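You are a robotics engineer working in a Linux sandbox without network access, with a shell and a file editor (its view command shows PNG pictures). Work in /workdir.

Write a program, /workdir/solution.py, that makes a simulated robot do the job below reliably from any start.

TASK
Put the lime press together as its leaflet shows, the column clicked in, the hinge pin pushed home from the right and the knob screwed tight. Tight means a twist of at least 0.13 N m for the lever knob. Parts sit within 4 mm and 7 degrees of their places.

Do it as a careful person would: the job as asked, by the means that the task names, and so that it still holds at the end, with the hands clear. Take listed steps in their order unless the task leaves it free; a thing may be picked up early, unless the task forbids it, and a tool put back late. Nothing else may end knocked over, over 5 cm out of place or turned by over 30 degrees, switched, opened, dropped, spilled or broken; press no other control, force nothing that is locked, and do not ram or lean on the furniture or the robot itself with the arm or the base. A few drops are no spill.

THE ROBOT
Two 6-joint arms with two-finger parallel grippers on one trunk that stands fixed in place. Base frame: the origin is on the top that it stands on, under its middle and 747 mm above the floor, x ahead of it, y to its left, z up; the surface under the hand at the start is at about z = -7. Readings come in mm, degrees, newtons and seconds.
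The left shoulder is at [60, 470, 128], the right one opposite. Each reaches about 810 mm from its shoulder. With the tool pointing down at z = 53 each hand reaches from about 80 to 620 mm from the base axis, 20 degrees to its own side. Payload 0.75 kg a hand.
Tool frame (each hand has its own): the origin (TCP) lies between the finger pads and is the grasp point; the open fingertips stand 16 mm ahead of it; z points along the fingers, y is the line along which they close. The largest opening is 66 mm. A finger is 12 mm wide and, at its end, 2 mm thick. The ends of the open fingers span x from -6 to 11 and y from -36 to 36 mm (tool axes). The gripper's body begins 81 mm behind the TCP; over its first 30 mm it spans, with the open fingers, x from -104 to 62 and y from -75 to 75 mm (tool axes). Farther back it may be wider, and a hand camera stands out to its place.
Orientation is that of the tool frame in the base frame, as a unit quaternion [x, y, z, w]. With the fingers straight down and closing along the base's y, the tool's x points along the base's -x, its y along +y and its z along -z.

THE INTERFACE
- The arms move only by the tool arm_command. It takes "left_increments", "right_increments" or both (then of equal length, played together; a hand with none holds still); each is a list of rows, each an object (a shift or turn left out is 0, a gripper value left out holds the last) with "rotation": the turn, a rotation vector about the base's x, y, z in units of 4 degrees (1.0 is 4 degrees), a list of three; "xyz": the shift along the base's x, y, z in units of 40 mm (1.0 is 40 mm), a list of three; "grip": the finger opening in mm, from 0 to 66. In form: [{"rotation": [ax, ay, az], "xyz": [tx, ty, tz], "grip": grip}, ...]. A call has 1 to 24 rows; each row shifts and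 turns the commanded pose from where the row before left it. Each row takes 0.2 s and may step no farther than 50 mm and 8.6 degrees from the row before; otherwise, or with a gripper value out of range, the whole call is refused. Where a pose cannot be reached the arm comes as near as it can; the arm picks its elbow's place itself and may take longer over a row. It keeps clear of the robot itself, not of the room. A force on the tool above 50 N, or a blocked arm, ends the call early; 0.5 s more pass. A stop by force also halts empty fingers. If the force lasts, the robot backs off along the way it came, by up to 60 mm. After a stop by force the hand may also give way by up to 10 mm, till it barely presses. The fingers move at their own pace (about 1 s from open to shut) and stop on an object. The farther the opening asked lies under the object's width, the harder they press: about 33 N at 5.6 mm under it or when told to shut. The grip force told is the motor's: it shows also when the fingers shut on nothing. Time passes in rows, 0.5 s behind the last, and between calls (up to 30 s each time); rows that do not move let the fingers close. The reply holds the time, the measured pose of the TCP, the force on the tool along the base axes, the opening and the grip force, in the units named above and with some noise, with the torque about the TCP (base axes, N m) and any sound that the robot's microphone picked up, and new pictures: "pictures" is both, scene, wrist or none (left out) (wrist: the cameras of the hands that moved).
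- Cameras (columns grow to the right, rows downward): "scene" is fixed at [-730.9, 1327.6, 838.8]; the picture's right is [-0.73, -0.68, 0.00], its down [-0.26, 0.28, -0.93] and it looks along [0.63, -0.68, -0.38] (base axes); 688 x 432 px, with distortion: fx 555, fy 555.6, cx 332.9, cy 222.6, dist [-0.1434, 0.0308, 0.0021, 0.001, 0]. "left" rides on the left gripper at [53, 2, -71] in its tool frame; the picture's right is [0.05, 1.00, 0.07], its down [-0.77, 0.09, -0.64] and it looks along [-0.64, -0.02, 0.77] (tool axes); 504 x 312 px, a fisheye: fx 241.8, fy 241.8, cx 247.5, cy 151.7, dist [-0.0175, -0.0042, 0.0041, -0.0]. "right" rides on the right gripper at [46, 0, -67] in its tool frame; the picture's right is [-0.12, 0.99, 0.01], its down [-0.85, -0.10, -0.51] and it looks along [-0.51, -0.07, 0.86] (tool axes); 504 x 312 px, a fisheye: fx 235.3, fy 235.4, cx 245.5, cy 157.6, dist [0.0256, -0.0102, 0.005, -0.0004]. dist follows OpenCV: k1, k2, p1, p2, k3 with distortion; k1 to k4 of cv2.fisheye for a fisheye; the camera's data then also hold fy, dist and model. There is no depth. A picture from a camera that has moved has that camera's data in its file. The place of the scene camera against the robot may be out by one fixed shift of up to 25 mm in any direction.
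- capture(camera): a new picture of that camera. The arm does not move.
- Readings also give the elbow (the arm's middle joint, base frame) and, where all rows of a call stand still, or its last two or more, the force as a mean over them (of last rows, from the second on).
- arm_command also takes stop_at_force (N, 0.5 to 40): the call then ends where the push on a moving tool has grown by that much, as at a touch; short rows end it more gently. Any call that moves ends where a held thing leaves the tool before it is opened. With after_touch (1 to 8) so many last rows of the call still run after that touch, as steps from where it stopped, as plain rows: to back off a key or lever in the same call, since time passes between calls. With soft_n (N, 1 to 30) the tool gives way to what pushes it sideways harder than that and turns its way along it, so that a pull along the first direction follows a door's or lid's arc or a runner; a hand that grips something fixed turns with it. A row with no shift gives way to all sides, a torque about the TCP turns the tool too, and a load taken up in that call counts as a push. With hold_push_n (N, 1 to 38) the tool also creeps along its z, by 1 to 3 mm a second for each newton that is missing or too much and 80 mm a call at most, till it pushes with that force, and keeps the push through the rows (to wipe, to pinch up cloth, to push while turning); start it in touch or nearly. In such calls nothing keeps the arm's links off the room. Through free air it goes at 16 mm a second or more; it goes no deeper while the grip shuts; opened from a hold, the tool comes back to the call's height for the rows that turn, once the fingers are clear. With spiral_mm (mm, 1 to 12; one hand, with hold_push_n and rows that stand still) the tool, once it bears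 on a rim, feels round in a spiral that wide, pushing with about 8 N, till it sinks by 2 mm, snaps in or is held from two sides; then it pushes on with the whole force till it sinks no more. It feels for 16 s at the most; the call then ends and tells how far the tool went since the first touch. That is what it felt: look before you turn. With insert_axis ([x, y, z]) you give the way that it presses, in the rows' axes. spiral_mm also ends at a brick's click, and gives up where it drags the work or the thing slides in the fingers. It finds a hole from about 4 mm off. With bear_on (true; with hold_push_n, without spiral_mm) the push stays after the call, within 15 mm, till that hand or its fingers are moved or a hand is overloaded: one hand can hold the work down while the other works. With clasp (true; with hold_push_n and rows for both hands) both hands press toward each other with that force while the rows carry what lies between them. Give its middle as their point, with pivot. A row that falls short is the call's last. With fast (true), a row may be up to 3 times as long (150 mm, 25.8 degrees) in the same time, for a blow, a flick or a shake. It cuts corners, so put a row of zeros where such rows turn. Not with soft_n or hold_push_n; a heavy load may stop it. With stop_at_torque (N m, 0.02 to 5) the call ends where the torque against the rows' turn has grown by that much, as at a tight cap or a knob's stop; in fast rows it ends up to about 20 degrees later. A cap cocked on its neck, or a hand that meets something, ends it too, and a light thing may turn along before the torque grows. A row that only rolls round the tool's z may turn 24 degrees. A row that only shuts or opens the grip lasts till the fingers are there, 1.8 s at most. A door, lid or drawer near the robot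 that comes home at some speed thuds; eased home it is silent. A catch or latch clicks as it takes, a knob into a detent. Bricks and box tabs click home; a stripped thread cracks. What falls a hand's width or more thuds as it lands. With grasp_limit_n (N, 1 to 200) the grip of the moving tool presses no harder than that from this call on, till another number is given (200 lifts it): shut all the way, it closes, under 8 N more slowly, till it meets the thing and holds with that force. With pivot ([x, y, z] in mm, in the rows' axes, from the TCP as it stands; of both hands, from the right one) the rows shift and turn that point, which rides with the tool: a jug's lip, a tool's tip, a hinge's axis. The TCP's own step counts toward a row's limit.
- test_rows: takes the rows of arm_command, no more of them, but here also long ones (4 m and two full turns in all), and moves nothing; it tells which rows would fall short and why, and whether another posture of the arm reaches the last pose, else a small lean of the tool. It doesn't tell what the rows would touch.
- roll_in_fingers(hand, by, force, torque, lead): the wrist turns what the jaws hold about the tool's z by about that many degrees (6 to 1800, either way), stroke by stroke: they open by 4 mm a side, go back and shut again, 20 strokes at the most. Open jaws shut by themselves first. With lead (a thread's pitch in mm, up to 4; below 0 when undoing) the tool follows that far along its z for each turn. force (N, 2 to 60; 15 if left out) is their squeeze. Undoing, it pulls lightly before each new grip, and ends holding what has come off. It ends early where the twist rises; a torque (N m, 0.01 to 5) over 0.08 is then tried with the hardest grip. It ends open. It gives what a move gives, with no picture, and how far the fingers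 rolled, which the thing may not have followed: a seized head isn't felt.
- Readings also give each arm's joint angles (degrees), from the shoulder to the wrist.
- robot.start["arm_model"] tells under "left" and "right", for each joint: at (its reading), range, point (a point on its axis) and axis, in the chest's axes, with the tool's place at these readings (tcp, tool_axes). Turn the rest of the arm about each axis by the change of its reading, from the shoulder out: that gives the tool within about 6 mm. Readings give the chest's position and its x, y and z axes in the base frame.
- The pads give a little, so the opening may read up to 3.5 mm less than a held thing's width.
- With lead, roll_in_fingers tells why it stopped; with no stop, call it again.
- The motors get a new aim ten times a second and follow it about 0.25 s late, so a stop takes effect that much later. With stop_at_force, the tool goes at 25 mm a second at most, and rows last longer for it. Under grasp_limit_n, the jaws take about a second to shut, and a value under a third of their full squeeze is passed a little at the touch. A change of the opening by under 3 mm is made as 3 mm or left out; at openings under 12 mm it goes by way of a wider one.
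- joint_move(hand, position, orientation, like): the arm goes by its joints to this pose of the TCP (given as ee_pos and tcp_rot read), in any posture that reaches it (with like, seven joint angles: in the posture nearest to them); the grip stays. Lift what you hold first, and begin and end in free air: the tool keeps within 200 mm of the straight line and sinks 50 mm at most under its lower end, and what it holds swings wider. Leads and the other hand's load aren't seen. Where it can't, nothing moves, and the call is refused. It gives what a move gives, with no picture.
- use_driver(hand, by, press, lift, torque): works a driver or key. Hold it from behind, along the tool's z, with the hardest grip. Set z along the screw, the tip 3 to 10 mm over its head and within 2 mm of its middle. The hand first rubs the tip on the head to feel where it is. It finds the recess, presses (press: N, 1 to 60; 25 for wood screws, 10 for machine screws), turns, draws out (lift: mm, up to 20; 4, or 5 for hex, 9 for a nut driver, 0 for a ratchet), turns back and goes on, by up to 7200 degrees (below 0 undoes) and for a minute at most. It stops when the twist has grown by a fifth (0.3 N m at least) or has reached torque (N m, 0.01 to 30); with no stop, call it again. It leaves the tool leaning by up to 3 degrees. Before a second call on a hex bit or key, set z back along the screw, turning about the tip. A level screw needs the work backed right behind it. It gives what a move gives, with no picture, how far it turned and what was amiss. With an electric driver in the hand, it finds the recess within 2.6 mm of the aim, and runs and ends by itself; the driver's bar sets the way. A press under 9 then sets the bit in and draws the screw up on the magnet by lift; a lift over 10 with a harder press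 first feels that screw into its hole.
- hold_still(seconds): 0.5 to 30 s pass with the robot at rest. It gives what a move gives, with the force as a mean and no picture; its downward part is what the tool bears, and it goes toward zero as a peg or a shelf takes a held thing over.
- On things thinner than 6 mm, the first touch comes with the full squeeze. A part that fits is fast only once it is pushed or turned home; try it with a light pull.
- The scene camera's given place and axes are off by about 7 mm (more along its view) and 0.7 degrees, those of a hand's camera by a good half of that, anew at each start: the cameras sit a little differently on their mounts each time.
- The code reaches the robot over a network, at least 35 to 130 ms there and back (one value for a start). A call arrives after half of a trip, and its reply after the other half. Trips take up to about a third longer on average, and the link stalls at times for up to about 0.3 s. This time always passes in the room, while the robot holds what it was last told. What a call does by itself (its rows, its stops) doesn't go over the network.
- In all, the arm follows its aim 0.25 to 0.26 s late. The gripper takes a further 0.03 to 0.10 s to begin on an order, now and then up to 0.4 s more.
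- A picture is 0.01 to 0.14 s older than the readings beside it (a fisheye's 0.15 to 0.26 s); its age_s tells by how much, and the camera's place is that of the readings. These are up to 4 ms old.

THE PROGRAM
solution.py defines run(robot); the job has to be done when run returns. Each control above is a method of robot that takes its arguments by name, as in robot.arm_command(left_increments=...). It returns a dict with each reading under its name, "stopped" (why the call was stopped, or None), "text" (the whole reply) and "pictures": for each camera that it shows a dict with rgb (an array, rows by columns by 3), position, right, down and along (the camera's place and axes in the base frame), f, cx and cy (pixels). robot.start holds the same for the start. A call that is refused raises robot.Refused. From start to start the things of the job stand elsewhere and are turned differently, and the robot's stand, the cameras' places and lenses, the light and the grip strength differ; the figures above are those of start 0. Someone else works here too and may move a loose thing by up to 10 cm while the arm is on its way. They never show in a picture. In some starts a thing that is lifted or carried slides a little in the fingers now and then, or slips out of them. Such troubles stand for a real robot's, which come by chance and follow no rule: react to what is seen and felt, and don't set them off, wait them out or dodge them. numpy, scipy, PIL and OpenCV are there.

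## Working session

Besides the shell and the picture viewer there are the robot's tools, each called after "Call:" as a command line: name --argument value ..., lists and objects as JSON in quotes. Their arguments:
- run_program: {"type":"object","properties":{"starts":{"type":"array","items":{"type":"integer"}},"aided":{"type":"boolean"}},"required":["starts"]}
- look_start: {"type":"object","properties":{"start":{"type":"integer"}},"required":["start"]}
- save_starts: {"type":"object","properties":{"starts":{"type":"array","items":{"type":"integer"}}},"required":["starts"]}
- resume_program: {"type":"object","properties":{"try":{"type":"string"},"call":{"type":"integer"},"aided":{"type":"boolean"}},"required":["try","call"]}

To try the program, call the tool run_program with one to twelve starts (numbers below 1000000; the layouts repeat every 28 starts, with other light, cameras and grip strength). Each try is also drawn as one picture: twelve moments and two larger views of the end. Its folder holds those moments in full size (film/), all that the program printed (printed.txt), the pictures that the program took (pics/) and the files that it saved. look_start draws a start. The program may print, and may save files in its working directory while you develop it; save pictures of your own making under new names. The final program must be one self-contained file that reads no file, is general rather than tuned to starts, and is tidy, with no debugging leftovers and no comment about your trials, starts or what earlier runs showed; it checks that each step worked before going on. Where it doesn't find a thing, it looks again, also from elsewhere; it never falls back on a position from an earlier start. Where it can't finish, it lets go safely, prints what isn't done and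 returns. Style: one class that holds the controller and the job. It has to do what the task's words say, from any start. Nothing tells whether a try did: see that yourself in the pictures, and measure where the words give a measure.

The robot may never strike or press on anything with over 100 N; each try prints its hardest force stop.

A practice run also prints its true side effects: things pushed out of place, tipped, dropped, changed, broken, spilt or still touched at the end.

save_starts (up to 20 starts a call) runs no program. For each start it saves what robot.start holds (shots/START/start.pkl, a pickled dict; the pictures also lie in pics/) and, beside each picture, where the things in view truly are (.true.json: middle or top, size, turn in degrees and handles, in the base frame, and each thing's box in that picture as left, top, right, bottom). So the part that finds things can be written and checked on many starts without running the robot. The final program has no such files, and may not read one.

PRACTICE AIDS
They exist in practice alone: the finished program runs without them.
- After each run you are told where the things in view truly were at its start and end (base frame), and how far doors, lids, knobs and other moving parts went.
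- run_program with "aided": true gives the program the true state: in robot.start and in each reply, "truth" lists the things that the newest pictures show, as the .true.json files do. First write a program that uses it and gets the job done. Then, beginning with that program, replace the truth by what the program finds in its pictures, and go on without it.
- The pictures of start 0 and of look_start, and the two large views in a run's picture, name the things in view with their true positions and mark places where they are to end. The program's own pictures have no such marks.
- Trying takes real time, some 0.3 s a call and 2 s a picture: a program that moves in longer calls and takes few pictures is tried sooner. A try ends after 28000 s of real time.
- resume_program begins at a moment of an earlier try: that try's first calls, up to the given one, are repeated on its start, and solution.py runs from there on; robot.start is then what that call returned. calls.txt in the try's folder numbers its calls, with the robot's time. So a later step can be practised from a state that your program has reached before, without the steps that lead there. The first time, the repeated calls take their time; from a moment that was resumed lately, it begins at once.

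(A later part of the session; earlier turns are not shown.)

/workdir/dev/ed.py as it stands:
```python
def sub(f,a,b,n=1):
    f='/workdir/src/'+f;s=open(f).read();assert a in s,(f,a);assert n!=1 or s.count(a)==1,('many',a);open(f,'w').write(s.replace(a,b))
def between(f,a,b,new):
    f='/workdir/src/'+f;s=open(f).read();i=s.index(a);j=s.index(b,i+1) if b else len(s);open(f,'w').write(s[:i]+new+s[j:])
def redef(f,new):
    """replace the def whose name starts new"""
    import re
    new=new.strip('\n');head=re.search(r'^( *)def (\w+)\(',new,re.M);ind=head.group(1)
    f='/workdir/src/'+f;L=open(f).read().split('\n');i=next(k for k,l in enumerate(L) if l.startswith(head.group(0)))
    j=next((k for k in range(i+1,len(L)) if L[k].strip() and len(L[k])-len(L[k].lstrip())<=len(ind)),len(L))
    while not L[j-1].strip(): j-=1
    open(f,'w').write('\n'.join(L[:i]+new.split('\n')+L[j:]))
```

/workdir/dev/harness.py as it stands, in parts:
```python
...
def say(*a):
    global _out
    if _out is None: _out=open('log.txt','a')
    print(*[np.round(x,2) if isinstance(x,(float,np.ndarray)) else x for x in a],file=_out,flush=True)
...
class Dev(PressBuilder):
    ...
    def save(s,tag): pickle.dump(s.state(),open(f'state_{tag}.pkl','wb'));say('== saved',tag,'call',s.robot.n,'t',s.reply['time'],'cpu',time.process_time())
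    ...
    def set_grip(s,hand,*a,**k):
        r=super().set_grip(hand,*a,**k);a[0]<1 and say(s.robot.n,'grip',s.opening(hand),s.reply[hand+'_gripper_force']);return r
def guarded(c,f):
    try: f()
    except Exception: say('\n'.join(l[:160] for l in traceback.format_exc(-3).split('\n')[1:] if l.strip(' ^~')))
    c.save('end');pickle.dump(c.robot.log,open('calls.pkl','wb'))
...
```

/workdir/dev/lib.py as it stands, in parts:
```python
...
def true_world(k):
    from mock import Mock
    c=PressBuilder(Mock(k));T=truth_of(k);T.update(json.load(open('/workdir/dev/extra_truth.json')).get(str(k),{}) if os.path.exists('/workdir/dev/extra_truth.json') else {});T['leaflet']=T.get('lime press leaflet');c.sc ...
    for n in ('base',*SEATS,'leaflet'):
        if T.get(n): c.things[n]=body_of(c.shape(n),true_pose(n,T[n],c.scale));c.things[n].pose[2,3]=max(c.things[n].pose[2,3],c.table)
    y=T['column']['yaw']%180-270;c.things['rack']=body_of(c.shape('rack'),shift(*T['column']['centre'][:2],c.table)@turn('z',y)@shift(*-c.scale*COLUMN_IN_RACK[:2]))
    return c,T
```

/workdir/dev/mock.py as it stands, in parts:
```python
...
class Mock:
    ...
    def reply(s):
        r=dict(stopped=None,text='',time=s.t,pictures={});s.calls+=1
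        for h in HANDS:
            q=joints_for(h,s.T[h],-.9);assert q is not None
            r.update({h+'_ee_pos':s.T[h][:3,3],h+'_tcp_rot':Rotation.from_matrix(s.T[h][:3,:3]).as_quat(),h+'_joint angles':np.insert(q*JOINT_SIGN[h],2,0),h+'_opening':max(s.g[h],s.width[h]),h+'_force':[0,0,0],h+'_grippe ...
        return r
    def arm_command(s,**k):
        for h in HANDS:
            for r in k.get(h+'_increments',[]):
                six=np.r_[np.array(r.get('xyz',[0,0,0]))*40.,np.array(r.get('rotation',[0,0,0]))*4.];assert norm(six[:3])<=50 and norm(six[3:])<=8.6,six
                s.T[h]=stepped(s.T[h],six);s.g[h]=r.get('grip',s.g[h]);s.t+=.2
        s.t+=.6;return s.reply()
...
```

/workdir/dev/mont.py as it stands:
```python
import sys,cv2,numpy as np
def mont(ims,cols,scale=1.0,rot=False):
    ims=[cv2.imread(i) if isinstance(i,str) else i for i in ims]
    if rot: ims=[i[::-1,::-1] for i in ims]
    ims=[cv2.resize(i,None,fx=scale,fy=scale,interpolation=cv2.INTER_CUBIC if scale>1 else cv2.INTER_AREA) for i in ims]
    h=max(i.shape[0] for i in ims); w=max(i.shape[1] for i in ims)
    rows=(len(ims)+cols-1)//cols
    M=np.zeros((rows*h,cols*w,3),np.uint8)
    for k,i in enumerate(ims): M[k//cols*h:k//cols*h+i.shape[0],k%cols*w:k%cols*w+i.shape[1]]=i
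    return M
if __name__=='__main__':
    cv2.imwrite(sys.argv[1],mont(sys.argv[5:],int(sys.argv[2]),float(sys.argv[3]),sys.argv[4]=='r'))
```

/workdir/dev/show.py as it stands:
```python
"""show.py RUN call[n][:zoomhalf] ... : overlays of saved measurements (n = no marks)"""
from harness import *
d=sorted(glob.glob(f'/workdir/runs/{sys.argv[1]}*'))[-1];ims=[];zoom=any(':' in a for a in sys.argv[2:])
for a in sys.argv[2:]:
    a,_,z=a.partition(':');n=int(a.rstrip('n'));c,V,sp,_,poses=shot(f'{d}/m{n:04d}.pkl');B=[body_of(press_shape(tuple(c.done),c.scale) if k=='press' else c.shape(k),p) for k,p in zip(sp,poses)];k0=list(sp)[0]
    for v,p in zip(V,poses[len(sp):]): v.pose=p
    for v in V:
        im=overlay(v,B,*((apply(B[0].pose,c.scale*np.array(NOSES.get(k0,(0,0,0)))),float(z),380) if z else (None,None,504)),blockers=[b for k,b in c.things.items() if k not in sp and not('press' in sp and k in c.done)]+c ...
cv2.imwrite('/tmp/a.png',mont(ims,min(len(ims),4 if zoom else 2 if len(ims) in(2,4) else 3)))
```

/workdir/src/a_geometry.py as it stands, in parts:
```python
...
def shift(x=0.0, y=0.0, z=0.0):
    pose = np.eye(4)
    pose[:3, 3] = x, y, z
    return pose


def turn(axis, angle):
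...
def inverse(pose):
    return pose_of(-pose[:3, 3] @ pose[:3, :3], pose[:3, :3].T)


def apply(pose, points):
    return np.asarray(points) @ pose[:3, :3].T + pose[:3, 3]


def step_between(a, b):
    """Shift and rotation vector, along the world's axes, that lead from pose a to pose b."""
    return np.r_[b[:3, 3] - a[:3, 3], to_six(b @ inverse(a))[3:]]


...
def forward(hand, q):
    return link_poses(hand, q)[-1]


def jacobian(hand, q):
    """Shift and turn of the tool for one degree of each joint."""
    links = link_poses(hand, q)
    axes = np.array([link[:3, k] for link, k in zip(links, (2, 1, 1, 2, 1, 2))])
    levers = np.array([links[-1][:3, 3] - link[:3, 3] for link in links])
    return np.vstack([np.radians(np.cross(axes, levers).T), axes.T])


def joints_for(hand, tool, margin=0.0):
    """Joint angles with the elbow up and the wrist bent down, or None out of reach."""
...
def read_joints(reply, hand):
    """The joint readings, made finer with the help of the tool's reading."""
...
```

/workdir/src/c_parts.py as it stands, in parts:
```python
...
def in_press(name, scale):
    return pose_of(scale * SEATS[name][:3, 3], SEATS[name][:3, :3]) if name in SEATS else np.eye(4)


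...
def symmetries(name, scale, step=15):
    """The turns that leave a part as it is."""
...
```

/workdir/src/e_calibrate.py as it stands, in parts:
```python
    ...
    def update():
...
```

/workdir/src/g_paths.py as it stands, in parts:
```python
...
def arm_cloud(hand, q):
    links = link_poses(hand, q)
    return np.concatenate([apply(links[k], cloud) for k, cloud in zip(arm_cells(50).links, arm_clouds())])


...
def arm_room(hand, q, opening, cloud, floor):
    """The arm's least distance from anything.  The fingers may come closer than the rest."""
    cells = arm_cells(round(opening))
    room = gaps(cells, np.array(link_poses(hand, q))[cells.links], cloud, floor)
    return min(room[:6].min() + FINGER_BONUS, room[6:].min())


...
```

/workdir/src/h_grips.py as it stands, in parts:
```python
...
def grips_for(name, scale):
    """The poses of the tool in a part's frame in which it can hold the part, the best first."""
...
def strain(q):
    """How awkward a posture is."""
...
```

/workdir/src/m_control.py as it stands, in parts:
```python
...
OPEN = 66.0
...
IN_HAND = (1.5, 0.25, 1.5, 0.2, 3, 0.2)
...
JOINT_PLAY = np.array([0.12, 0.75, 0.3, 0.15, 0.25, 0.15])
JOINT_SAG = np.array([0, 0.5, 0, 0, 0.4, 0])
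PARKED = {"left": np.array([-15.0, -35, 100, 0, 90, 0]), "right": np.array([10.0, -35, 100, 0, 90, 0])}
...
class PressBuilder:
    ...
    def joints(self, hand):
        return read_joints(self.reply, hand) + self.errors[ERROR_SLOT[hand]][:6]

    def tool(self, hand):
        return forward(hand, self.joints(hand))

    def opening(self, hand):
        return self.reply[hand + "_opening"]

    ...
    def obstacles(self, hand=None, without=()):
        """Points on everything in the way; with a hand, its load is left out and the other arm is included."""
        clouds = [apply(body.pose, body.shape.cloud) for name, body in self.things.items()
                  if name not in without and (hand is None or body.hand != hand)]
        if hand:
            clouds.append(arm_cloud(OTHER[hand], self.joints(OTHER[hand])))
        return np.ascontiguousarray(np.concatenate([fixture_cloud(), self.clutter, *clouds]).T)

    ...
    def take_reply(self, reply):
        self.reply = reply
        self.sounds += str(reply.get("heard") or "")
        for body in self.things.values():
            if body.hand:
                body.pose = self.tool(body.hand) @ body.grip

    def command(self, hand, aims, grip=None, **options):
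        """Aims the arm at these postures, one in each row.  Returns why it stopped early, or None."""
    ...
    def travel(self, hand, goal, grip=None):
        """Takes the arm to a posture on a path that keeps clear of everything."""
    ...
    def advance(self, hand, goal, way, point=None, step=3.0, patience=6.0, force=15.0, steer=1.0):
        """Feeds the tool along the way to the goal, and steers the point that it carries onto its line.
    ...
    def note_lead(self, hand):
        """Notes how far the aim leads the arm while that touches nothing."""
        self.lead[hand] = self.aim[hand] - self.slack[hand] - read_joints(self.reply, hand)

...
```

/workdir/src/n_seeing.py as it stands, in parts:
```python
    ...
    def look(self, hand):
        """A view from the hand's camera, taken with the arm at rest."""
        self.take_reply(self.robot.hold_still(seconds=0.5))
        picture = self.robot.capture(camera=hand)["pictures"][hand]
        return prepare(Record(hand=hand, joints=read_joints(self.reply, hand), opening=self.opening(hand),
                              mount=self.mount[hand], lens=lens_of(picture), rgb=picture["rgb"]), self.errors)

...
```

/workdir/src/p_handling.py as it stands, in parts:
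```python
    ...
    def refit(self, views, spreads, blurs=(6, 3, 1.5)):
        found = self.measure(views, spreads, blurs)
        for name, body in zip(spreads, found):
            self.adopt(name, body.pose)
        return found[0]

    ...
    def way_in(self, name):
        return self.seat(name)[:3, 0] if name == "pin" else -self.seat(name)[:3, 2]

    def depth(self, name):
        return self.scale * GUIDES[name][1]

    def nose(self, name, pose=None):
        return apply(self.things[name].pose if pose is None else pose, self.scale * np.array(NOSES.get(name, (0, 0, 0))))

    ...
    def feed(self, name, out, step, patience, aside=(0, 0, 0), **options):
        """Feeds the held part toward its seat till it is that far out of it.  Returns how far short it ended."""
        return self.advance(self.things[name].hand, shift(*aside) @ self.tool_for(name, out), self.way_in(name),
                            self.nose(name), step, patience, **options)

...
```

```bash
cd /workdir && dev/lg
```

```text
{'knob': {'name': 'lever knob', 'centre': [299.0, -135.0, 241.0], 'size': [32.0, 32.0, 30.0], 'yaw': 71.0, 'tilt': 2, 'foot_top_z': [225.0, 256.0]}} [299.0, -60.0, 209.0]
1057 grip 31.0 11.5
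1058 roll 20 q6 20.26 tq -0.02 F [-0.3, 1.2, 7.5] z 252.7 o 31.0 11.3 None None
1059 roll 60 q6 60.19 tq 0.0 F [-1.4, 0.0, 6.8] z 251.8 o 31.0 11.6 None None
1060 roll 110 q6 110.33 tq -0.02 F [-0.7, 1.0, 8.5] z 251.4 o 31.0 11.3 None None
1061 roll 170 q6 170.13 tq -0.02 F [2.0, 2.6, 11.0] z 251.3 o 31.0 11.1 None None
{'knob': {'name': 'lever knob', 'centre': [297.0, -136.0, 239.0], 'size': [32.0, 32.0, 30.0], 'yaw': -107.0, 'tilt': 3, 'foot_top_z': [224.0, 255.0]}} [298.0, -61.0, 209.0]
1065 roll -170 q6 -169.63 tq 0.04 F [-3.5, -5.0, -4.1] z 243.2 o 44.2 0.1 None None
1066 grip 30.4 8.5
1067 roll -110 q6 -110.99 tq -0.03 F [1.9, 6.6, 3.4] z 242.2 o 30.4 8.6 None None
1068 roll -50 q6 -50.29 tq -0.05 F [2.8, 6.4, 3.4] z 241.6 o 29.7 8.6 None None
1069 roll 10 q6 10.63 tq 0.0 F [1.3, 2.9, 0.3] z 241.5 o 29.7 8.4 None None
1070 roll 70 q6 70.59 tq -0.02 F [-1.7, -1.4, -0.4] z 242.5 o 29.4 7.8 None None
1071 roll 120 q6 120.57 tq -0.01 F [-3.2, -3.9, -0.1] z 243.9 o 29.4 7.9 None None
1072 roll 170 q6 169.99 tq -0.03 F [-1.7, -1.6, -1.1] z 243.8 o 29.4 7.6 None None
{'knob': {'name': 'lever knob', 'centre': [299.0, -134.0, 243.0], 'size': [32.0, 32.0, 30.0], 'yaw': -81.0, 'tilt': 1, 'foot_top_z': [228.0, 258.0]}} [299.0, -60.0, 211.0]
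1076 roll -170 q6 -169.58 tq 0.03 F [-2.8, -4.2, -3.0] z 243.3 o 44.2 0.0 None None
1077 grip 30.7 8.9
1078 roll -110 q6 -110.49 tq -0.02 F [3.3, 6.8, 5.6] z 243.1 o 30.7 8.5 None None
1079 roll -50 q6 -50.3 tq -0.02 F [5.1, 10.2, 6.8] z 242.7 o 30.7 8.2 None None
1080 roll 10 q6 10.23 tq -0.04 F [2.5, 4.6, 2.5] z 242.5 o 30.4 7.6 None None
1081 roll 70 q6 70.5 tq -0.06 F [-3.5, -2.6, 0.0] z 243.3 o 30.0 9.6 None None
1082 roll 120 q6 120.68 tq -0.04 F [-3.7, -5.6, 0.1] z 243.4 o 30.0 8.9 None None
1083 roll 170 q6 170.14 tq -0.03 F [-3.4, -3.4, -0.2] z 243.4 o 30.0 9.7 None None
{'knob': {'name': 'lever knob', 'centre': [299.0, -134.0, 239.0], 'size': [32.0, 32.0, 30.0], 'yaw': -47.0, 'tilt': 2, 'foot_top_z': [224.0, 255.0]}} [299.0, -60.0, 209.0]
1087 roll -170 q6 -169.7 tq 0.01 F [-3.0, -5.8, -3.9] z 242.9 o 44.2 0.1 None None
1088 grip 31.0 8.5
1089 roll -110 q6 -110.69 tq -0.02 F [2.5, 6.1, 4.7] z 242.7 o 31.0 8.9 None None
1090 roll -50 q6 -50.13 tq -0.01 F [4.4, 10.2, 4.8] z 241.9 o 31.0 8.7 None None
1091 roll 10 q6 10.62 tq -0.07 F [0.7, 2.9, 0.0] z 242.3 o 31.0 8.9 None None
1092 roll 70 q6 70.8 tq -0.0 F [-3.0, -3.2, 0.5] z 243.0 o 31.0 9.0 None None
1093 roll 120 q6 120.23 tq -0.04 F [-3.4, -6.2, -0.3] z 243.3 o 31.0 8.7 None None
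1094 roll 170 q6 170.0 tq -0.02 F [-3.9, -4.3, 0.1] z 243.3 o 31.0 8.6 None None
{'knob': {'name': 'lever knob', 'centre': [301.0, -134.0, 239.0], 'size': [32.0, 32.0, 30.0], 'yaw': -22.0, 'tilt': 1, 'foot_top_z': [224.0, 254.0]}} [300.0, -60.0, 210.0]
1098 roll -170 q6 -169.57 tq 0.04 F [-4.7, -4.2, -3.7] z 244.6 o 44.2 0.0 None None
1099 grip 31.4 9.4
1100 roll -110 q6 -110.49 tq -0.04 F [3.4, 7.1, 7.6] z 243.3 o 31.4 9.2 None None
1101 roll -50 q6 -50.08 tq -0.03 F [5.4, 11.6, 7.6] z 243.0 o 31.4 9.4 None None
1102 roll 10 q6 10.92 tq 0.01 F [0.9, 4.5, 0.1] z 243.1 o 31.4 9.0 None None
1103 roll 70 q6 70.6 tq -0.03 F [-3.4, -3.9, -0.5] z 243.0 o 31.4 9.2 None None
1104 roll 120 q6 120.42 tq 0.0 F [-3.9, -6.9, 0.0] z 243.5 o 31.4 9.0 None None
1105 roll 170 q6 169.89 tq -0.01 F [-1.9, -5.4, -0.6] z 243.5 o 31.4 9.5 None None
{'knob': {'name': 'lever knob', 'centre': [301.0, -134.0, 237.0], 'size': [32.0, 32.0, 30.0], 'yaw': 1.0, 'tilt': 2, 'foot_top_z': [222.0, 252.0]}} [300.0, -60.0, 209.0]
== saved end call 1107 t 1245.5 cpu 0.9
```

```bash
cd /workdir && cat > solution.py <<'E'
import sys; sys.path.insert(0,'/workdir/dev')
from harness import *
def run(robot):
    c=Dev(robot,'/workdir/runs/034_start11/state_end.pkl')
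    def job():
        n='knob';h=c.things[n].hand
        def tq(): return -c.tool(h)[:3,2]@c.reply[h+'_torque']
        def roll(to,step=8,**o):
            a=c.aim[h].copy();b=a.copy();b[5]=to
            r=c.command(h,list(np.linspace(a,b,int(2+abs(to-a[5])/step))[1:]),**o)
            say(c.robot.n,'roll',to,'q6',read_joints(c.reply,h)[5],'tq',round(tq(),3),'o',c.opening(h),r or '',c.reply.get('heard') or '')
        def tr():
            c.look('left');T=c.robot.truth;say([(T[k]['centre'],T[k]['yaw']) for k in ('knob','lever')])
        for k in range(3):
            c.set_grip(h,44);roll(-170,23);c.set_grip(h,0,grasp_limit_n=10)
            for a in (-110,-50,10,70,120,170):
                roll(a)
                if tq()>.09: break
            tr()
            if a<170: break
        c.save('snug')
        for f in (10,16,24,200):
            c.set_grip(h,44);roll(-10,23);c.set_grip(h,0,grasp_limit_n=f)
            for a in (-8,-6,-4,-2,0,4,8,14,20,30,45): roll(a,2)
            tr()
    guarded(c,job)
E
```

```text
(no output)
```

Call:
resume_program --try "034_start11" --call 1107 --aided true

```text
start 11: the program ran to its end; ended at 1360 s after 83 calls; force stops 0; side effects: press knob is still touched; picture: runs/035_start11/film.png
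truly, at the start (base frame, mm): lime press base middle [389.0, -45.0, 41.0], turned -79.0 degrees; steel juice cup middle [293.0, -190.0, 23.0], turned -162.0 degrees; funnel holder middle [457.0, -256.0, 11.0], turned 59.0 degrees; press funnel middle [196.0, 153.0, 17.0], turned 29.0 degrees; strainer cone middle [145.0, -266.0, 15.0], turned -95.0 degrees; return spring middle [306.0, -319.0, 20.0], turned 159.0 degrees; press head middle [375.0, -429.0, 14.0], turned 59.0 degrees; press lever middle [523.0, -79.0, 22.0], turned 1.0 degrees; hinge pin middle [439.0, 142.0, 17.0], turned 28.0 degrees; press column middle [487.0, 185.0, 91.0], turned 90.0 degrees; lever knob middle [220.0, -84.0, 12.0], turned 132.0 degrees; blue clay cup middle [441.0, 467.0, 25.0], turned -77.0 degrees; green clay cup middle [307.0, 441.0, 25.0], turned -119.0 degrees; yellow clay cup middle [257.0, 530.0, 25.0], turned -116.0 degrees; deck rest middle [422.0, 696.0, 4.0], turned -76.0 degrees; tasting carrier leaflet middle [649.0, 712.0, 139.0], turned -90.0 degrees
truly, at the end (base frame, mm): lime press base middle [355.0, -54.0, 41.0], turned -42.0 degrees; steel juice cup middle [338.0, -73.0, 34.0], turned -147.0 degrees; funnel holder middle [358.0, -51.0, 96.0], turned -42.0 degrees; press funnel middle [337.0, -73.0, 85.0], turned -1.0 degrees; strainer cone middle [336.0, -74.0, 112.0], turned -105.0 degrees; return spring middle [388.0, -17.0, 132.0], turned 124.0 degrees; press head middle [360.0, -49.0, 170.0], turned -42.0 degrees; press lever middle [343.0, -74.0, 210.0], turned -39.0 degrees; hinge pin middle [391.0, -19.0, 210.0], turned -42.0 degrees; press column middle [388.0, -17.0, 137.0], turned -42.0 degrees; lever knob middle [297.0, -131.0, 236.0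], turned -173.0 degrees; press parts rack middle [417.0, 146.0, 18.0], turned -89.0 degrees; lime press leaflet middle [654.0, -353.0, 139.0], turned -90.0 degrees
```

```bash
cd /workdir && dev/lg
```

```text
1109 roll -170 q6 -169.51 tq -0.04 o 44.2 
1110 grip 30.0 8.6
1111 roll -110 q6 -110.65 tq -0.0 o 30.0 
1112 roll -50 q6 -49.98 tq 0.02 o 30.0 
1113 roll 10 q6 10.8 tq 0.01 o 30.0 
1114 roll 70 q6 70.91 tq 0.04 o 30.0 
1115 roll 120 q6 120.65 tq -0.0 o 30.0 
1116 roll 170 q6 170.12 tq -0.03 o 30.0 
[([301.0, -134.0, 237.0], 25.0), ([300.0, -60.0, 210.0], 1.0)]
1120 roll -170 q6 -169.91 tq -0.01 o 44.2 
1121 grip 31.0 9.1
1122 roll -110 q6 -110.37 tq 0.02 o 31.0 
1123 roll -50 q6 -49.9 tq 0.03 o 31.0 
1124 roll 10 q6 10.04 tq 0.18 o 31.0 
[([294.0, -136.0, 234.0], -135.0), ([297.0, -61.0, 209.0], -1.0)]
== saved snug call 1126 t 1281.4 cpu 1.0
1128 roll -10 q6 -8.51 tq -0.01 o 43.9 
1129 grip 31.4 8.1
1130 roll -8 q6 -8.1 tq 0.14 o 31.4 
1131 roll -6 q6 -5.97 tq 0.13 o 31.4 
1132 roll -4 q6 -4.0 tq 0.1 o 31.4 
1133 roll -2 q6 -1.89 tq 0.06 o 31.0 
1134 roll 0 q6 0.3 tq 0.07 o 30.4 
1135 roll 4 q6 4.2 tq 0.12 o 30.4 
1136 roll 8 q6 7.77 tq 0.2 o 30.4 
1137 roll 14 q6 13.19 tq 0.3 o 30.4 
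1138 roll 20 q6 19.19 tq 0.3 o 31.0 
1139 roll 30 q6 30.01 tq 0.17 o 30.4 
1140 roll 45 q6 45.39 tq 0.14 o 28.7 
[([304.0, -135.0, 236.0], -132.0), ([301.0, -61.0, 210.0], 2.0)]
1144 roll -10 q6 -8.7 tq 0.0 o 43.6 
1145 grip 31.0 14.8
1146 roll -8 q6 -7.77 tq 0.14 o 30.7 
1147 roll -6 q6 -5.98 tq 0.1 o 30.7 
1148 roll -4 q6 -4.2 tq 0.17 o 30.4 
1149 roll -2 q6 -2.48 tq 0.2 o 30.4 
1150 roll 0 q6 -0.49 tq 0.25 o 30.0 
1151 roll 4 q6 3.46 tq 0.24 o 30.0 
1152 roll 8 q6 7.1 tq 0.23 o 30.0 
1153 roll 14 q6 12.82 tq 0.35 o 30.0 
1154 roll 20 q6 18.63 tq 0.34 o 30.4 
1155 roll 30 q6 30.11 tq 0.15 o 29.7 
1156 roll 45 q6 44.52 tq 0.23 o 28.4 
[([305.0, -134.0, 237.0], -132.0), ([301.0, -61.0, 210.0], 2.0)]
1160 roll -10 q6 -8.88 tq -0.01 o 43.6 
1161 grip 30.7 19.7
1162 roll -8 q6 -8.8 tq 0.25 o 30.7 
1163 roll -6 q6 -6.59 tq 0.24 o 30.7 
1164 roll -4 q6 -4.19 tq 0.16 o 30.4 
1165 roll -2 q6 -2.72 tq 0.22 o 30.4 
1166 roll 0 q6 -0.71 tq 0.25 o 30.0 
1167 roll 4 q6 3.12 tq 0.23 o 30.0 
1168 roll 8 q6 7.23 tq 0.3 o 29.7 
1169 roll 14 q6 12.21 tq 0.45 o 29.7 
1170 roll 20 q6 17.93 tq 0.52 o 30.4 
1171 roll 30 q6 29.53 tq 0.26 o 30.4 
1172 roll 45 q6 43.54 tq 0.39 o 29.0 
[([303.0, -134.0, 236.0], -133.0), ([301.0, -60.0, 210.0], 1.0)]
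1176 roll -10 q6 -11.91 tq -0.01 o 43.9 
1177 grip 30.4 32.3
1178 roll -8 q6 -12.4 tq 0.25 o 30.4 
1179 roll -6 q6 -11.63 tq 0.44 o 30.4 
1180 roll -4 q6 -10.41 tq 0.6 o 30.4 
1181 roll -2 q6 -9.38 tq 0.78 o 30.4 
1182 roll 0 q6 -8.27 tq 0.83 o 30.4 
1183 roll 4 q6 -1.85 tq 0.52 o 30.0 
1184 roll 8 q6 0.41 tq 0.86 o 30.0 
1185 roll 14 q6 7.0 tq 0.69 o 30.0 
1186 roll 20 q6 11.31 tq 0.96 o 30.0 
1187 roll 30 q6 25.52 tq 0.33 o 30.0 
1188 roll 45 q6 39.96 tq 0.37 o 30.0 
[([297.0, -131.0, 236.0], -173.0), ([343.0, -74.0, 210.0], -39.0)]
== saved end call 1190 t 1360.3 cpu 1.37
```

```bash
cd /workdir && dev/lg 031; dev/lg 029; cat runs/029_start11/solution.py; dev/lg 025 | head -12; cd dev; python3 show.py 024 740:45 740n:45
```

```text
928 measure pin sup0.67 seen49 d[-0.2 1.1 -2.7 -0. -1.3 2.9] lever sup0.52 seen118 d[-3.1 4.1 -1.4 -2.2 -0.3 -0.8]
[-23.56 1.17 1.3 -2.48 1.72 2.72]
== saved over call 928 t 1004.2 cpu 1.13
947 adv 0.9 n19 [-0.1 -0.4 -1.1] F [-2 -3 0]
== saved round call 947 t 1018.9 cpu 1.22
949 measure pin sup0.68 seen64 d[0.2 1. -0.8 0. -1.1 -0.2] lever sup0.49 seen172 d[0.7 -1.2 2.2 -0.7 0.7 0.6]
950 grip 60.1 0.6
2 60.1 1.6
952 grip 57.1 10.5
4 57.4 4.4
954 grip 57.4 4.2
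6 57.4 4.4
956 grip 57.4 6.3
8 57.4 6.1
958 grip 57.1 8.9
11 57.1 9.0
960 grip 52.8 10.4
14 50.5 11.7
962 grip 43.9 14.2
18 39.6 14.6
964 grip 37.0 19.3
22 37.0 19.0
966 grip 36.6 25.3
27 36.6 25.0
968 grip 36.3 33.0
200 36.3 32.8
971 measure pin sup0.30 seen46 d[-1.2 1. -0.2 0. 0.3 -1.6] lever sup0.33 seen114 d[1.3 7.1 -5.3 -0.4 0.8 1.3]
== saved end call 971 t 1058.5 cpu 1.42
[55.37 12.01 72.87 14.3 73.02 -34.63] -6.73
862 grip 0.0 24.2
877 adv 20.1 n14 [-0.7 0.3 -20.1] F [0 -6 29]
== saved held call 877 t 947.4 cpu 1.01
881 measure pin sup0.64 seen50 d[0.5 -0.1 -0.7 -0. -0.4 0. ] lever sup0.55 seen202 d[0. 0.2 -0.2 0. 0.5 -0. ]
[-28.7 0.6 0.69 0.15 -1.48 -0.5 ] [7.3, -7.8, 1.1]
887 adv 8.3 n6 [-8.3 -1.8 -1.2] F [5 -1 2]
891 measure pin sup0.66 seen48 d[0.2 -0.1 -0.1 -0. -0.2 0. ] lever sup0.55 seen194 d[0.5 0.4 0.2 -0. -0.3 0.4]
[-28.37 -0.84 1.64 0.07 -0.24 0.51] [4.5, -0.2, 1.9]
897 adv 8.4 n6 [-8.3 -1.4 -1.3] F [8 -2 4]
901 measure pin sup0.62 seen49 d[-0. -0.1 0. -0. -0.1 0. ] lever sup0.56 seen194 d[-0. 0.2 -0.2 0.1 -0.1 -0.1]
[-28.2 -0.67 1.74 0.22 0.48 0.01] [7.4, -3.5, 3.5]
907 adv 8.0 n6 [-8. -1.2 -1.1] F [8 -3 4]
911 measure pin sup0.63 seen49 d[-0. -0.2 0. -0. -0.2 0.1] lever sup0.54 seen194 d[-0.1 -0.1 -0.1 0.1 -0.1 0.1]
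[-28.25 -0.74 1.6 0.27 0.17 -0.16] [7.5, -3.3, 3.7]
== saved pushed call 911 t 970.3 cpu 1.64
912 STOPPED stopped in row 2 (left hand): it sank and bears again, or is held from two sides; the commanded pose is now the measured one
[-19.84 -3.51 3.41 -1.12 0.13 0.88] 981.9 [2.0, -3.1, 1.4] ['time: 981.9', 'the left tool went since the first touch: [-8.1, 3.3, 0.3]', 'stopped in row 2 (left hand): it sank and bears again, or is held from two sides; the commanded pose is now the measured one']
916 measure pin sup0.60 seen38 d[-0.3 0.1 0.2 0. -0.4 -0.1] lever sup0.55 seen189 d[-0.3 3.1 0.4 0.1 -0.3 1.3]
[-21.6 -0.1 0.76 -0.94 -1.16 0.09] [1.4, -1.6, 1.5]
== saved end call 916 t 984.1 cpu 1.78
import sys; sys.path.insert(0,'/workdir/dev')
from harness import *
def run(robot):
    c=Dev(robot,'/workdir/runs/025_start11/state_end.pkl')
    def job():
        n='pin';h='left'
        def rel(): return to_six(inverse(c.seat(n)@c.things[n].spin)@c.things[n].pose)
        def see(): c.refit([c.look(h) for h in HANDS],{n:IN_HAND,'lever':(4,4,2,1,1,2)});say(rel(),c.reply['left_force'])
        T=c.things['lever'].pose@shift(34,0,37)@turn('z',180)@turn('y',-25)@DOWN@shift(-2.5,0,-16)
        q=joints_for('right',shift(z=20)@T);say(q,arm_room('right',q,0,c.obstacles('right'),c.table))
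        c.set_grip('right',0);c.travel('right',q);c.note_lead('right');c.advance('right',shift(z=-20)@T,-UP,step=3,patience=30,force=28);c.save('held');see()
        for k in range(3):
            c.feed(n,20,2,10,steer=1,force=30);see()
        c.save('pushed')
        c.command(h,[c.aim[h]]*2,hold_push_n=8,spiral_mm=3,insert_axis=c.way_in(n).tolist());say(rel(),c.reply['time'],c.reply[h+'_force'],[l for l in c.reply['text'].split('\n') if not l.startswith(('left','right','chest'))]);see()
    guarded(c,job)
752 adv 3.3 n12 [-3.3 -1.1 -0.7] F [7 -7 2]
757 adv 3.9 n4 [3.9 0.1 -0.2] F [-7 8 -2]
760 adv 4.7 n3 [-4.6 0.5 -0.7] F [3 -4 3]
764 adv 3.8 n3 [3.9 0.7 -0.5] F [-9 9 -2]
773 adv 3.4 n9 [-3.4 -1.2 0.2] F [6 -5 0]
777 adv -0.2 n3 [-0.3 -1.9 -0.6] F [-5 6 -2]
785 adv 3.6 n8 [-3.6 -0.6 -0.6] F [8 -9 3]
789 adv -0.1 n3 [-0.2 -2.3 1.1] F [-5 6 -4]
797 adv 3.4 n8 [-3.3 -1. -0.9] F [8 -10 3]
802 adv 3.8 n4 [3.8 -1.4 -1.7] F [-8 8 -3]
805 adv 7.6 n3 [-7.6 -1.2 -1.8] F [0 0 1]
807 adv 0.5 n1 [0.4 -1.9 -0.1] F [-2 3 -1]
```

View /tmp/a.png

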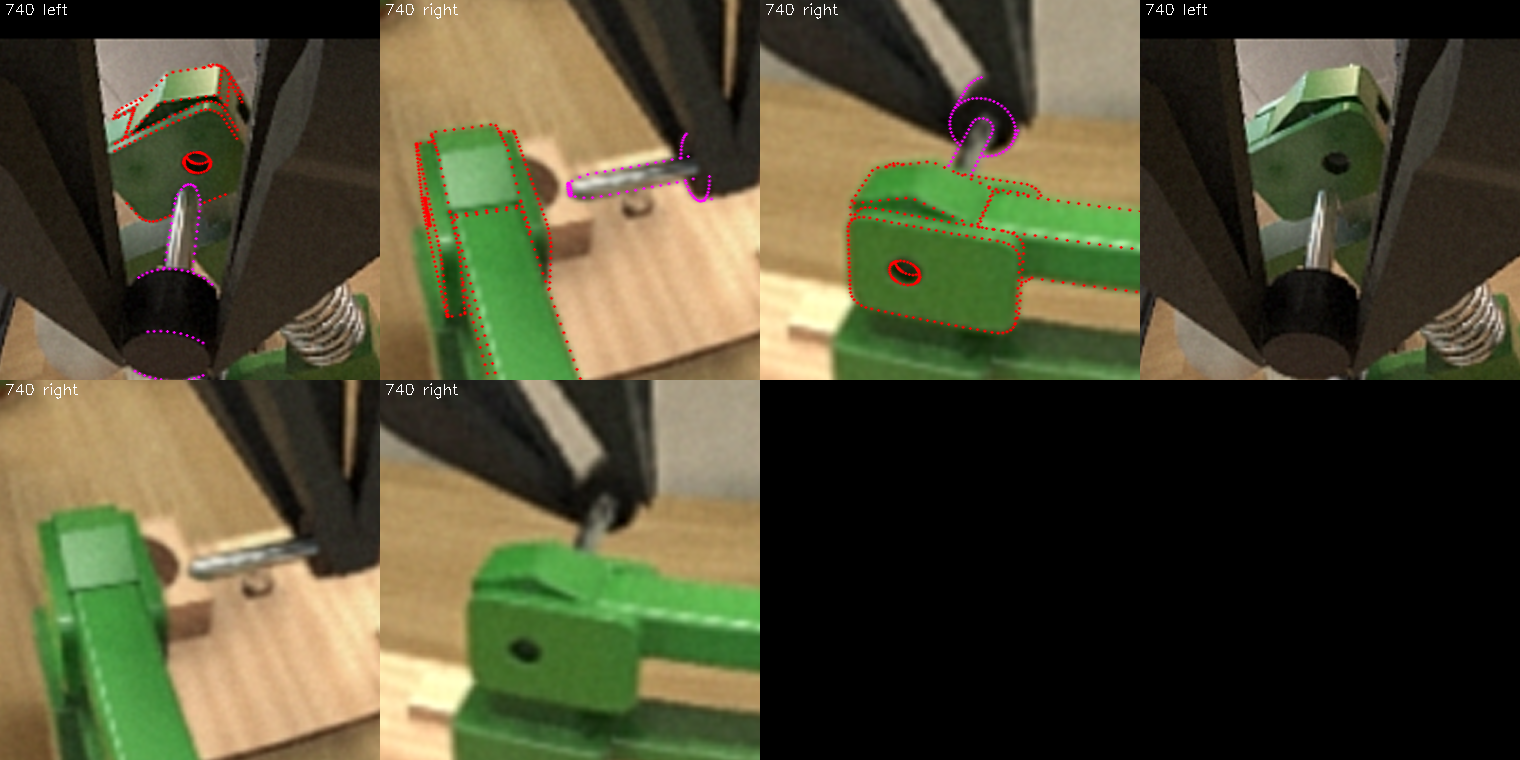

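```bash
cd /workdir/dev && cat > t12.py <<'E'
from lib import *
c,T=true_world(11)
for n in list(c.things):
    if n not in('base',): del c.things[n]
G=[g for g in grips_for('pin',c.scale) if g.width>10]
def tilt(g): return np.degrees(np.arctan2(g.tool[0,2],-g.tool[2,2]))
print([(round(tilt(g)),int(g.tool[1,1]),round(g.cost,1)) for g in G if abs(tilt(g))<80])
def brace(h,L,cloud):
    opts=[]
    for way,t,roll in itertools.product(range(15,166,25),(30,45,60,72),range(0,360,45)):
        R=turn('z',way)@turn('y',-t)@DOWN@turn('z',roll)
        if R[1,2]<.45: continue
        tool=L@shift(0,-CHEEK_Y,24)@R@shift(-2.5,0,-16);q=joints_for(h,tool,8);s=strain(q)
        if s<8: opts.append((s,way,t,roll,q))
    for s,way,t,roll,q in sorted(opts,key=lambda o:o[0]):
        if arm_room(h,q,0,cloud,c.table)>14: return s,way,t,roll
    return 99,0,0,0
for pos in ((300,0),(220,-100)):
  for yaw in range(0,360,30):
    B=shift(*pos,c.table)@turn('z',yaw);L=B@c.in_press('lever');S=B@c.in_press('pin');o=f'{pos} {yaw:3d}: '
    for h in HANDS:
        for flip,tl in ((1,0),(-1,0),(1,20)):
            g=next(g for g in G if round(tilt(g))==tl and int(round(g.tool[1,1]))==flip);best=(99,)
            for sp in symmetries('pin',c.scale):
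                q=joints_for(h,S@shift(-20)@sp@g.tool,5);s=strain(q)
                if s<min(6,best[0]) and sp[2,2]>.7:
                    b=brace(OTHER[h],L,np.ascontiguousarray(arm_cloud(h,q).T));best=min(best,(s+b[0],*b[1:]))
            o+=f' {h[0]}{flip:+d}/{tl}:{best[0]:4.1f}'
    print(o,flush=True)
E
time python3 t12.py
```

```text
[(0, 1, 0.0), (-10, 1, 0.4), (10, 1, 0.4), (-20, 1, 1.4), (20, 1, 1.4), (0, -1, 2.0), (10, -1, 2.4), (-10, -1, 2.4), (-30, 1, 3.1), (30, 1, 3.1), (20, -1, 3.4), (-20, -1, 3.4), (30, -1, 5.1), (-30, -1, 5.1), (-40, 1, 5.3), (40, 1, 5.3), (-50, 1, 6.5), (50, 1, 6.5), (-60, 1, 6.6), (60, 1, 6.6), (-70, 1, 6.7), (70, 1, 6.7), (-80, 1, 6.8), (40, -1, 7.3), (-40, -1, 7.3), (50, -1, 8.5), (-50, -1, 8.5), (60, -1, 8.6), (-60, -1, 8.6), (70, -1, 8.7), (-70, -1, 8.7), (80, -1, 8.8)]
(300, 0)   0:  l+1/0: 0.3 l-1/0: 1.0 l+1/20: 0.2 r+1/0:99.0 r-1/0:99.0 r+1/20:99.0
(300, 0)  30:  l+1/0: 0.5 l-1/0: 2.9 l+1/20: 0.2 r+1/0:99.0 r-1/0:99.0 r+1/20:99.0
(300, 0)  60:  l+1/0: 0.4 l-1/0: 0.8 l+1/20: 0.3 r+1/0:99.0 r-1/0:99.0 r+1/20:99.0
(300, 0)  90:  l+1/0: 0.4 l-1/0: 0.4 l+1/20: 0.2 r+1/0: 0.3 r-1/0: 0.4 r+1/20: 0.2
(300, 0) 120:  l+1/0:99.0 l-1/0:99.0 l+1/20:99.0 r+1/0: 0.3 r-1/0: 0.8 r+1/20: 0.3
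(300, 0) 150:  l+1/0:99.0 l-1/0:99.0 l+1/20:99.0 r+1/0: 0.5 r-1/0: 2.9 r+1/20: 0.2
(300, 0) 180:  l+1/0:99.0 l-1/0:99.0 l+1/20:99.0 r+1/0: 0.3 r-1/0: 1.0 r+1/20: 0.2
(300, 0) 210:  l+1/0:99.0 l-1/0:99.0 l+1/20:99.0 r+1/0: 0.4 r-1/0: 0.5 r+1/20: 0.4
(300, 0) 240:  l+1/0: 1.8 l-1/0: 0.3 l+1/20:99.0 r+1/0: 1.4 r-1/0: 0.4 r+1/20: 0.5
(300, 0) 270:  l+1/0: 0.5 l-1/0: 0.2 l+1/20: 0.6 r+1/0: 0.5 r-1/0: 0.2 r+1/20: 0.6
(300, 0) 300:  l+1/0: 1.4 l-1/0: 0.4 l+1/20: 0.5 r+1/0: 1.8 r-1/0: 0.3 r+1/20:99.0
(300, 0) 330:  l+1/0: 0.3 l-1/0: 0.5 l+1/20: 0.4 r+1/0:99.0 r-1/0:99.0 r+1/20:99.0
(220, -100)   0:  l+1/0: 1.0 l-1/0: 4.1 l+1/20: 0.2 r+1/0:99.0 r-1/0:99.0 r+1/20:99.0
(220, -100)  30:  l+1/0: 1.4 l-1/0: 4.4 l+1/20: 0.3 r+1/0:99.0 r-1/0:99.0 r+1/20:99.0
(220, -100)  60:  l+1/0: 0.4 l-1/0: 0.5 l+1/20: 0.2 r+1/0:99.0 r-1/0:99.0 r+1/20:99.0
(220, -100)  90:  l+1/0: 0.3 l-1/0: 0.3 l+1/20: 0.2 r+1/0: 0.3 r-1/0: 0.4 r+1/20: 0.4
(220, -100) 120:  l+1/0: 0.3 l-1/0: 0.2 l+1/20: 0.5 r+1/0: 0.4 r-1/0: 0.5 r+1/20: 0.3
(220, -100) 150:  l+1/0:99.0 l-1/0:99.0 l+1/20:99.0 r+1/0: 0.9 r-1/0: 0.9 r+1/20: 0.2
(220, -100) 180:  l+1/0:99.0 l-1/0:99.0 l+1/20:99.0 r+1/0: 0.3 r-1/0: 0.4 r+1/20: 0.2
(220, -100) 210:  l+1/0:99.0 l-1/0:99.0 l+1/20:99.0 r+1/0: 0.4 r-1/0: 0.4 r+1/20: 0.2
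(220, -100) 240:  l+1/0: 1.5 l-1/0: 0.9 l+1/20:99.0 r+1/0: 0.8 r-1/0: 0.2 r+1/20: 0.3
(220, -100) 270:  l+1/0: 0.6 l-1/0: 0.1 l+1/20: 0.4 r+1/0: 0.5 r-1/0: 0.2 r+1/20: 0.4
(220, -100) 300:  l+1/0: 1.1 l-1/0: 0.4 l+1/20: 0.4 r+1/0: 1.0 r-1/0: 0.3 r+1/20: 1.1
(220, -100) 330:  l+1/0: 0.3 l-1/0: 0.6 l+1/20: 0.4 r+1/0:99.0 r-1/0:99.0 r+1/20:99.0
real	0m5.989s
user	0m5.877s
sys	0m0.051s
```

```bash
cd /workdir && python3 - <<'E'
import sys; sys.path.insert(0,'dev')
from ed import *
redef('m_control.py','''
    def command(self, hand, aims, grip=None, others=None, **options):
        """Aims the arm at these postures, one in each row, and the other arm at the others.

        Returns why it stopped early, or None.
        """
        paths = {hand: aims, OTHER[hand]: others} if others else {hand: aims}
        for first in range(0, len(aims), 24):
            rows = {arm + "_increments": self.rows(arm, path[first:first + 24]) for arm, path in paths.items()}
            if grip is not None and not first:
                rows[hand + "_increments"][0]["grip"] = float(np.clip(grip, 0, OPEN))
            self.take_reply(self.robot.arm_command(**rows, **options))
            if self.reply["stopped"]:
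                self.aim.update({arm: read_joints(self.reply, arm) for arm in paths})
                return self.reply["stopped"]
        return None

    def rows(self, hand, aims):
        """Takes the aim through these postures, and returns the rows that do so."""
        rows = []
        for aim in aims:
            step = step_between(forward(hand, self.aim[hand]), forward(hand, aim))
            rows.append({"xyz": (step[:3] / 40).tolist(), "rotation": (step[3:] / 4).tolist()})
            self.slack[hand] = np.clip(self.slack[hand] + aim - self.aim[hand], -JOINT_PLAY, JOINT_PLAY)
            self.aim[hand] = aim
        return rows
''')
sub('m_control.py','JOINT_SAG =','# In N m for a degree.\nJOINT_STIFFNESS = np.array([0.8, 5, 4.2, 0.9, 0.75, 0.18])\nJOINT_SAG =')
E
cat > solution.py <<'E'
import sys; sys.path.insert(0,'/workdir/dev')
from harness import *
def run(robot):
    c=Dev(robot,'/workdir/runs/024_start11/state_pin_lined.pkl')
    def job():
        n='pin';h='left';o='right'
        def rel(): return apply(inverse(c.things['lever'].pose),c.nose(n))-c.scale*np.array((0,CHEEK_Y,24))
        def see(): c.refit([c.look(h),c.look(o)],{n:IN_HAND,'lever':(3,3,1,1,1,2)},(4,2,1));say('nose',rel(),c.reply['left_force'])
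        c.feed(n,c.depth(n)+3,2,6);see()
        c.feed(n,c.depth(n)-4.5,1.5,5);see();c.save('entered')
        L=c.things['lever'].pose;opts=[];cloud=c.obstacles(o,without=['lever','column','pin'])
        for way,t,roll in itertools.product(range(15,166,25),(30,45,60,72),range(0,360,45)):
            R=turn('z',way)@turn('y',-t)@DOWN@turn('z',roll)
            if R[1,2]<.45: continue
            tool=L@shift(0,-CHEEK_Y,24)@R@shift(-2.5,0,-16);q=joints_for(o,tool,8);s=strain(q)+3*(1-R[1,2])-R[2,0]
            if s<8 and arm_room(o,q,0,cloud,c.table)>16: opts.append((s,way,t,roll,tool))
        s,*w,tool=min(opts,key=lambda a:a[0]);say(s,w);way=c.way_in(n)
        c.set_grip(o,0);c.travel(o,joints_for(o,shift(*18*way)@tool));see()
        c.advance(o,shift(*3*way)@tool,-way,step=4);c.note_lead(o);see();c.save('braced')
        P={a:c.tool(a) for a in HANDS};push={h:0,o:0}
        def lean(a,f): return [c.aim[a]+f@jacobian(a,c.joints(a))[:3]*0.0573/JOINT_STIFFNESS]
        drift=0
        for k in range(24):
            r=c.command(h,lean(h,(1.5-.1*drift)*way),others=lean(o,-(1.5+.1*drift)*way))
            d={a:(c.tool(a)[:3,3]-P[a][:3,3])@L[:3,:3] for a in HANDS};drift=-d[o][1]
            say(k,d[h],d[o],*[(np.array(c.reply[a+'_force'])@L[:3,:3]).round(1) for a in (h,o)])
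            if r or d[o][1]-d[h][1]>18: break
        see()
        A={a:list(np.linspace(c.aim[a],read_joints(c.reply,a)+c.lead[a],9)[1:]) for a in HANDS};c.command(h,A[h],others=A[o]);see()
    guarded(c,job)
E
```

```text
(no output)
```

Call:
resume_program --try "024_start11" --call 740

```text
start 11: the program ran to its end; ended at 885 s after 58 calls; force stops 0; side effects: press lever is still touched; press pin is still touched; picture: runs/036_start11/film.png
truly, at the start (base frame, mm): lime press base middle [389.0, -45.0, 41.0], turned -79.0 degrees; steel juice cup middle [293.0, -190.0, 23.0], turned -162.0 degrees; funnel holder middle [457.0, -256.0, 11.0], turned 59.0 degrees; press funnel middle [196.0, 153.0, 17.0], turned 29.0 degrees; strainer cone middle [145.0, -266.0, 15.0], turned -95.0 degrees; return spring middle [306.0, -319.0, 20.0], turned 159.0 degrees; press head middle [375.0, -429.0, 14.0], turned 59.0 degrees; press lever middle [523.0, -79.0, 22.0], turned 1.0 degrees; hinge pin middle [439.0, 142.0, 17.0], turned 28.0 degrees; press column middle [487.0, 185.0, 91.0], turned 90.0 degrees; lever knob middle [220.0, -84.0, 12.0], turned 132.0 degrees; blue clay cup middle [441.0, 467.0, 25.0], turned -77.0 degrees; green clay cup middle [307.0, 441.0, 25.0], turned -119.0 degrees; yellow clay cup middle [257.0, 530.0, 25.0], turned -116.0 degrees; deck rest middle [422.0, 696.0, 4.0], turned -76.0 degrees; tasting carrier leaflet middle [649.0, 712.0, 139.0], turned -90.0 degrees
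truly, at the end (base frame, mm): lime press base middle [300.0, -45.0, 41.0], turned -2.0 degrees; steel juice cup middle [299.0, -69.0, 34.0], turned -107.0 degrees; funnel holder middle [300.0, -40.0, 96.0], turned -2.0 degrees; press funnel middle [299.0, -70.0, 86.0], turned 39.0 degrees; strainer cone middle [298.0, -72.0, 112.0], turned -66.0 degrees; return spring middle [302.0, 6.0, 132.0], turned 164.0 degrees; press head middle [300.0, -37.0, 170.0], turned -2.0 degrees; press lever middle [300.0, -67.0, 210.0], turned -2.0 degrees; hinge pin middle [314.0, 4.0, 210.0], turned -3.0 degrees; press column middle [302.0, 5.0, 137.0], turned -2.0 degrees; lever knob middle [220.0, -84.0, 12.0], turned 132.0 degrees; press parts rack middle [417.0, 146.0, 18.0], turned -89.0 degrees
```

```bash
cd /workdir && dev/lg
```

```text
744 adv 0.8 n4 [-0.8 1. -0.2] F [6 -8 2]
748 measure pin sup0.57 seen61 d[0.1 -0.2 -0.1 -0. -0.2 0.2] lever sup0.61 seen327 d[0.6 -0.1 -0.1 0.2 0.2 0.2]
nose [0.69 3.56 0.17] [6.1, -8.1, 3.4]
758 adv 1.0 n10 [-1. -0.9 0.1] F [7 -6 0]
762 measure pin sup0.61 seen55 d[0.2 -0.2 -0.4 -0. -1.7 0.1] lever sup0.58 seen334 d[0.3 0.8 0.1 -0.6 -0.1 0.4]
nose [-0.7 -3.13 1.65] [6.1, -5.5, -0.5]
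== saved entered call 762 t 851.5 cpu 1.41
0.21 [115, 60, 180]
763 grip 0.0 23.8
769 measure pin sup0.55 seen72 d[0.2 -0.1 -0.2 -0. 1.2 0.1] lever sup0.59 seen413 d[-0.1 0.2 -0.1 0.1 0.3 0.1]
nose [-0.26 -2.88 1.3 ] [5.6, -4.6, 0.7]
777 adv 2.0 n8 [2. -1.1 0.3] F [-2 4 0]
781 measure pin sup0.55 seen76 d[0.1 -0.1 0. -0. 1. 0.1] lever sup0.59 seen345 d[0.1 0. 0.1 0.1 0.7 0. ]
nose [-0.15 -2.79 0.67] [5.4, -5.1, 0.4]
== saved braced call 781 t 872.0 cpu 1.79
0 [-0.31 0.15 0.2 ] [0.62 0.37 0.23] [6.2 10.8 2.2] [-2.9 -4.2 -1. ]
1 [-1.2 0.03 -0.22] [2.33 1.13 0.22] [7. 13.6 2. ] [-1.3 -6.2 -2.1]
2 [-1.18 -1.06 -0.17] [2.81 1.37 0.01] [7.4 14.4 2.7] [-1.7 -8.2 -1.4]
3 [-1.09 -3.46 -0.33] [2.51 1.39 0.24] [0.3 12.2 0.6] [-4.5 -10.8 1.4]
4 [0.77 -9.91 -0.7 ] [4. 1.78 -0.3 ] [-3.9 10.1 -0.2] [0.7 -15.1 -1.3]
5 [0.96 -11.56 -0.85] [4.23 1.79 -0.24] [-3.8 11.3 1.8] [0.1 -16.2 -0.8]
6 [2.14 -14.95 -0.66] [4.81 2.91 -0.14] [-0.4 16.1 3.7] [-2.1 -15.5 0.5]
7 [1.95 -15.51 -0.44] [4.88 3.01 0.04] [4.8 21.4 4.7] [1.9 -18.4 -0.5]
793 measure pin sup0.60 seen32 d[-0. 0. -0.1 -0. -3.4 0. ] lever sup0.61 seen356 d[2.6 -0.3 0.7 0.2 2.9 -0.7]
nose [-0.49 -22.29 1.02] [20.9, -4.3, 4.2]
798 measure pin sup0.52 seen37 d[-1. 0. 1.2 -0. 0.5 0. ] lever sup0.35 seen378 d[-0.2 -1. 0.3 -1.2 0.1 1.9]
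nose [-0.34 -21.34 0.73] [4.5, -6.5, 3.2]
== saved end call 798 t 885.0 cpu 2.04
```

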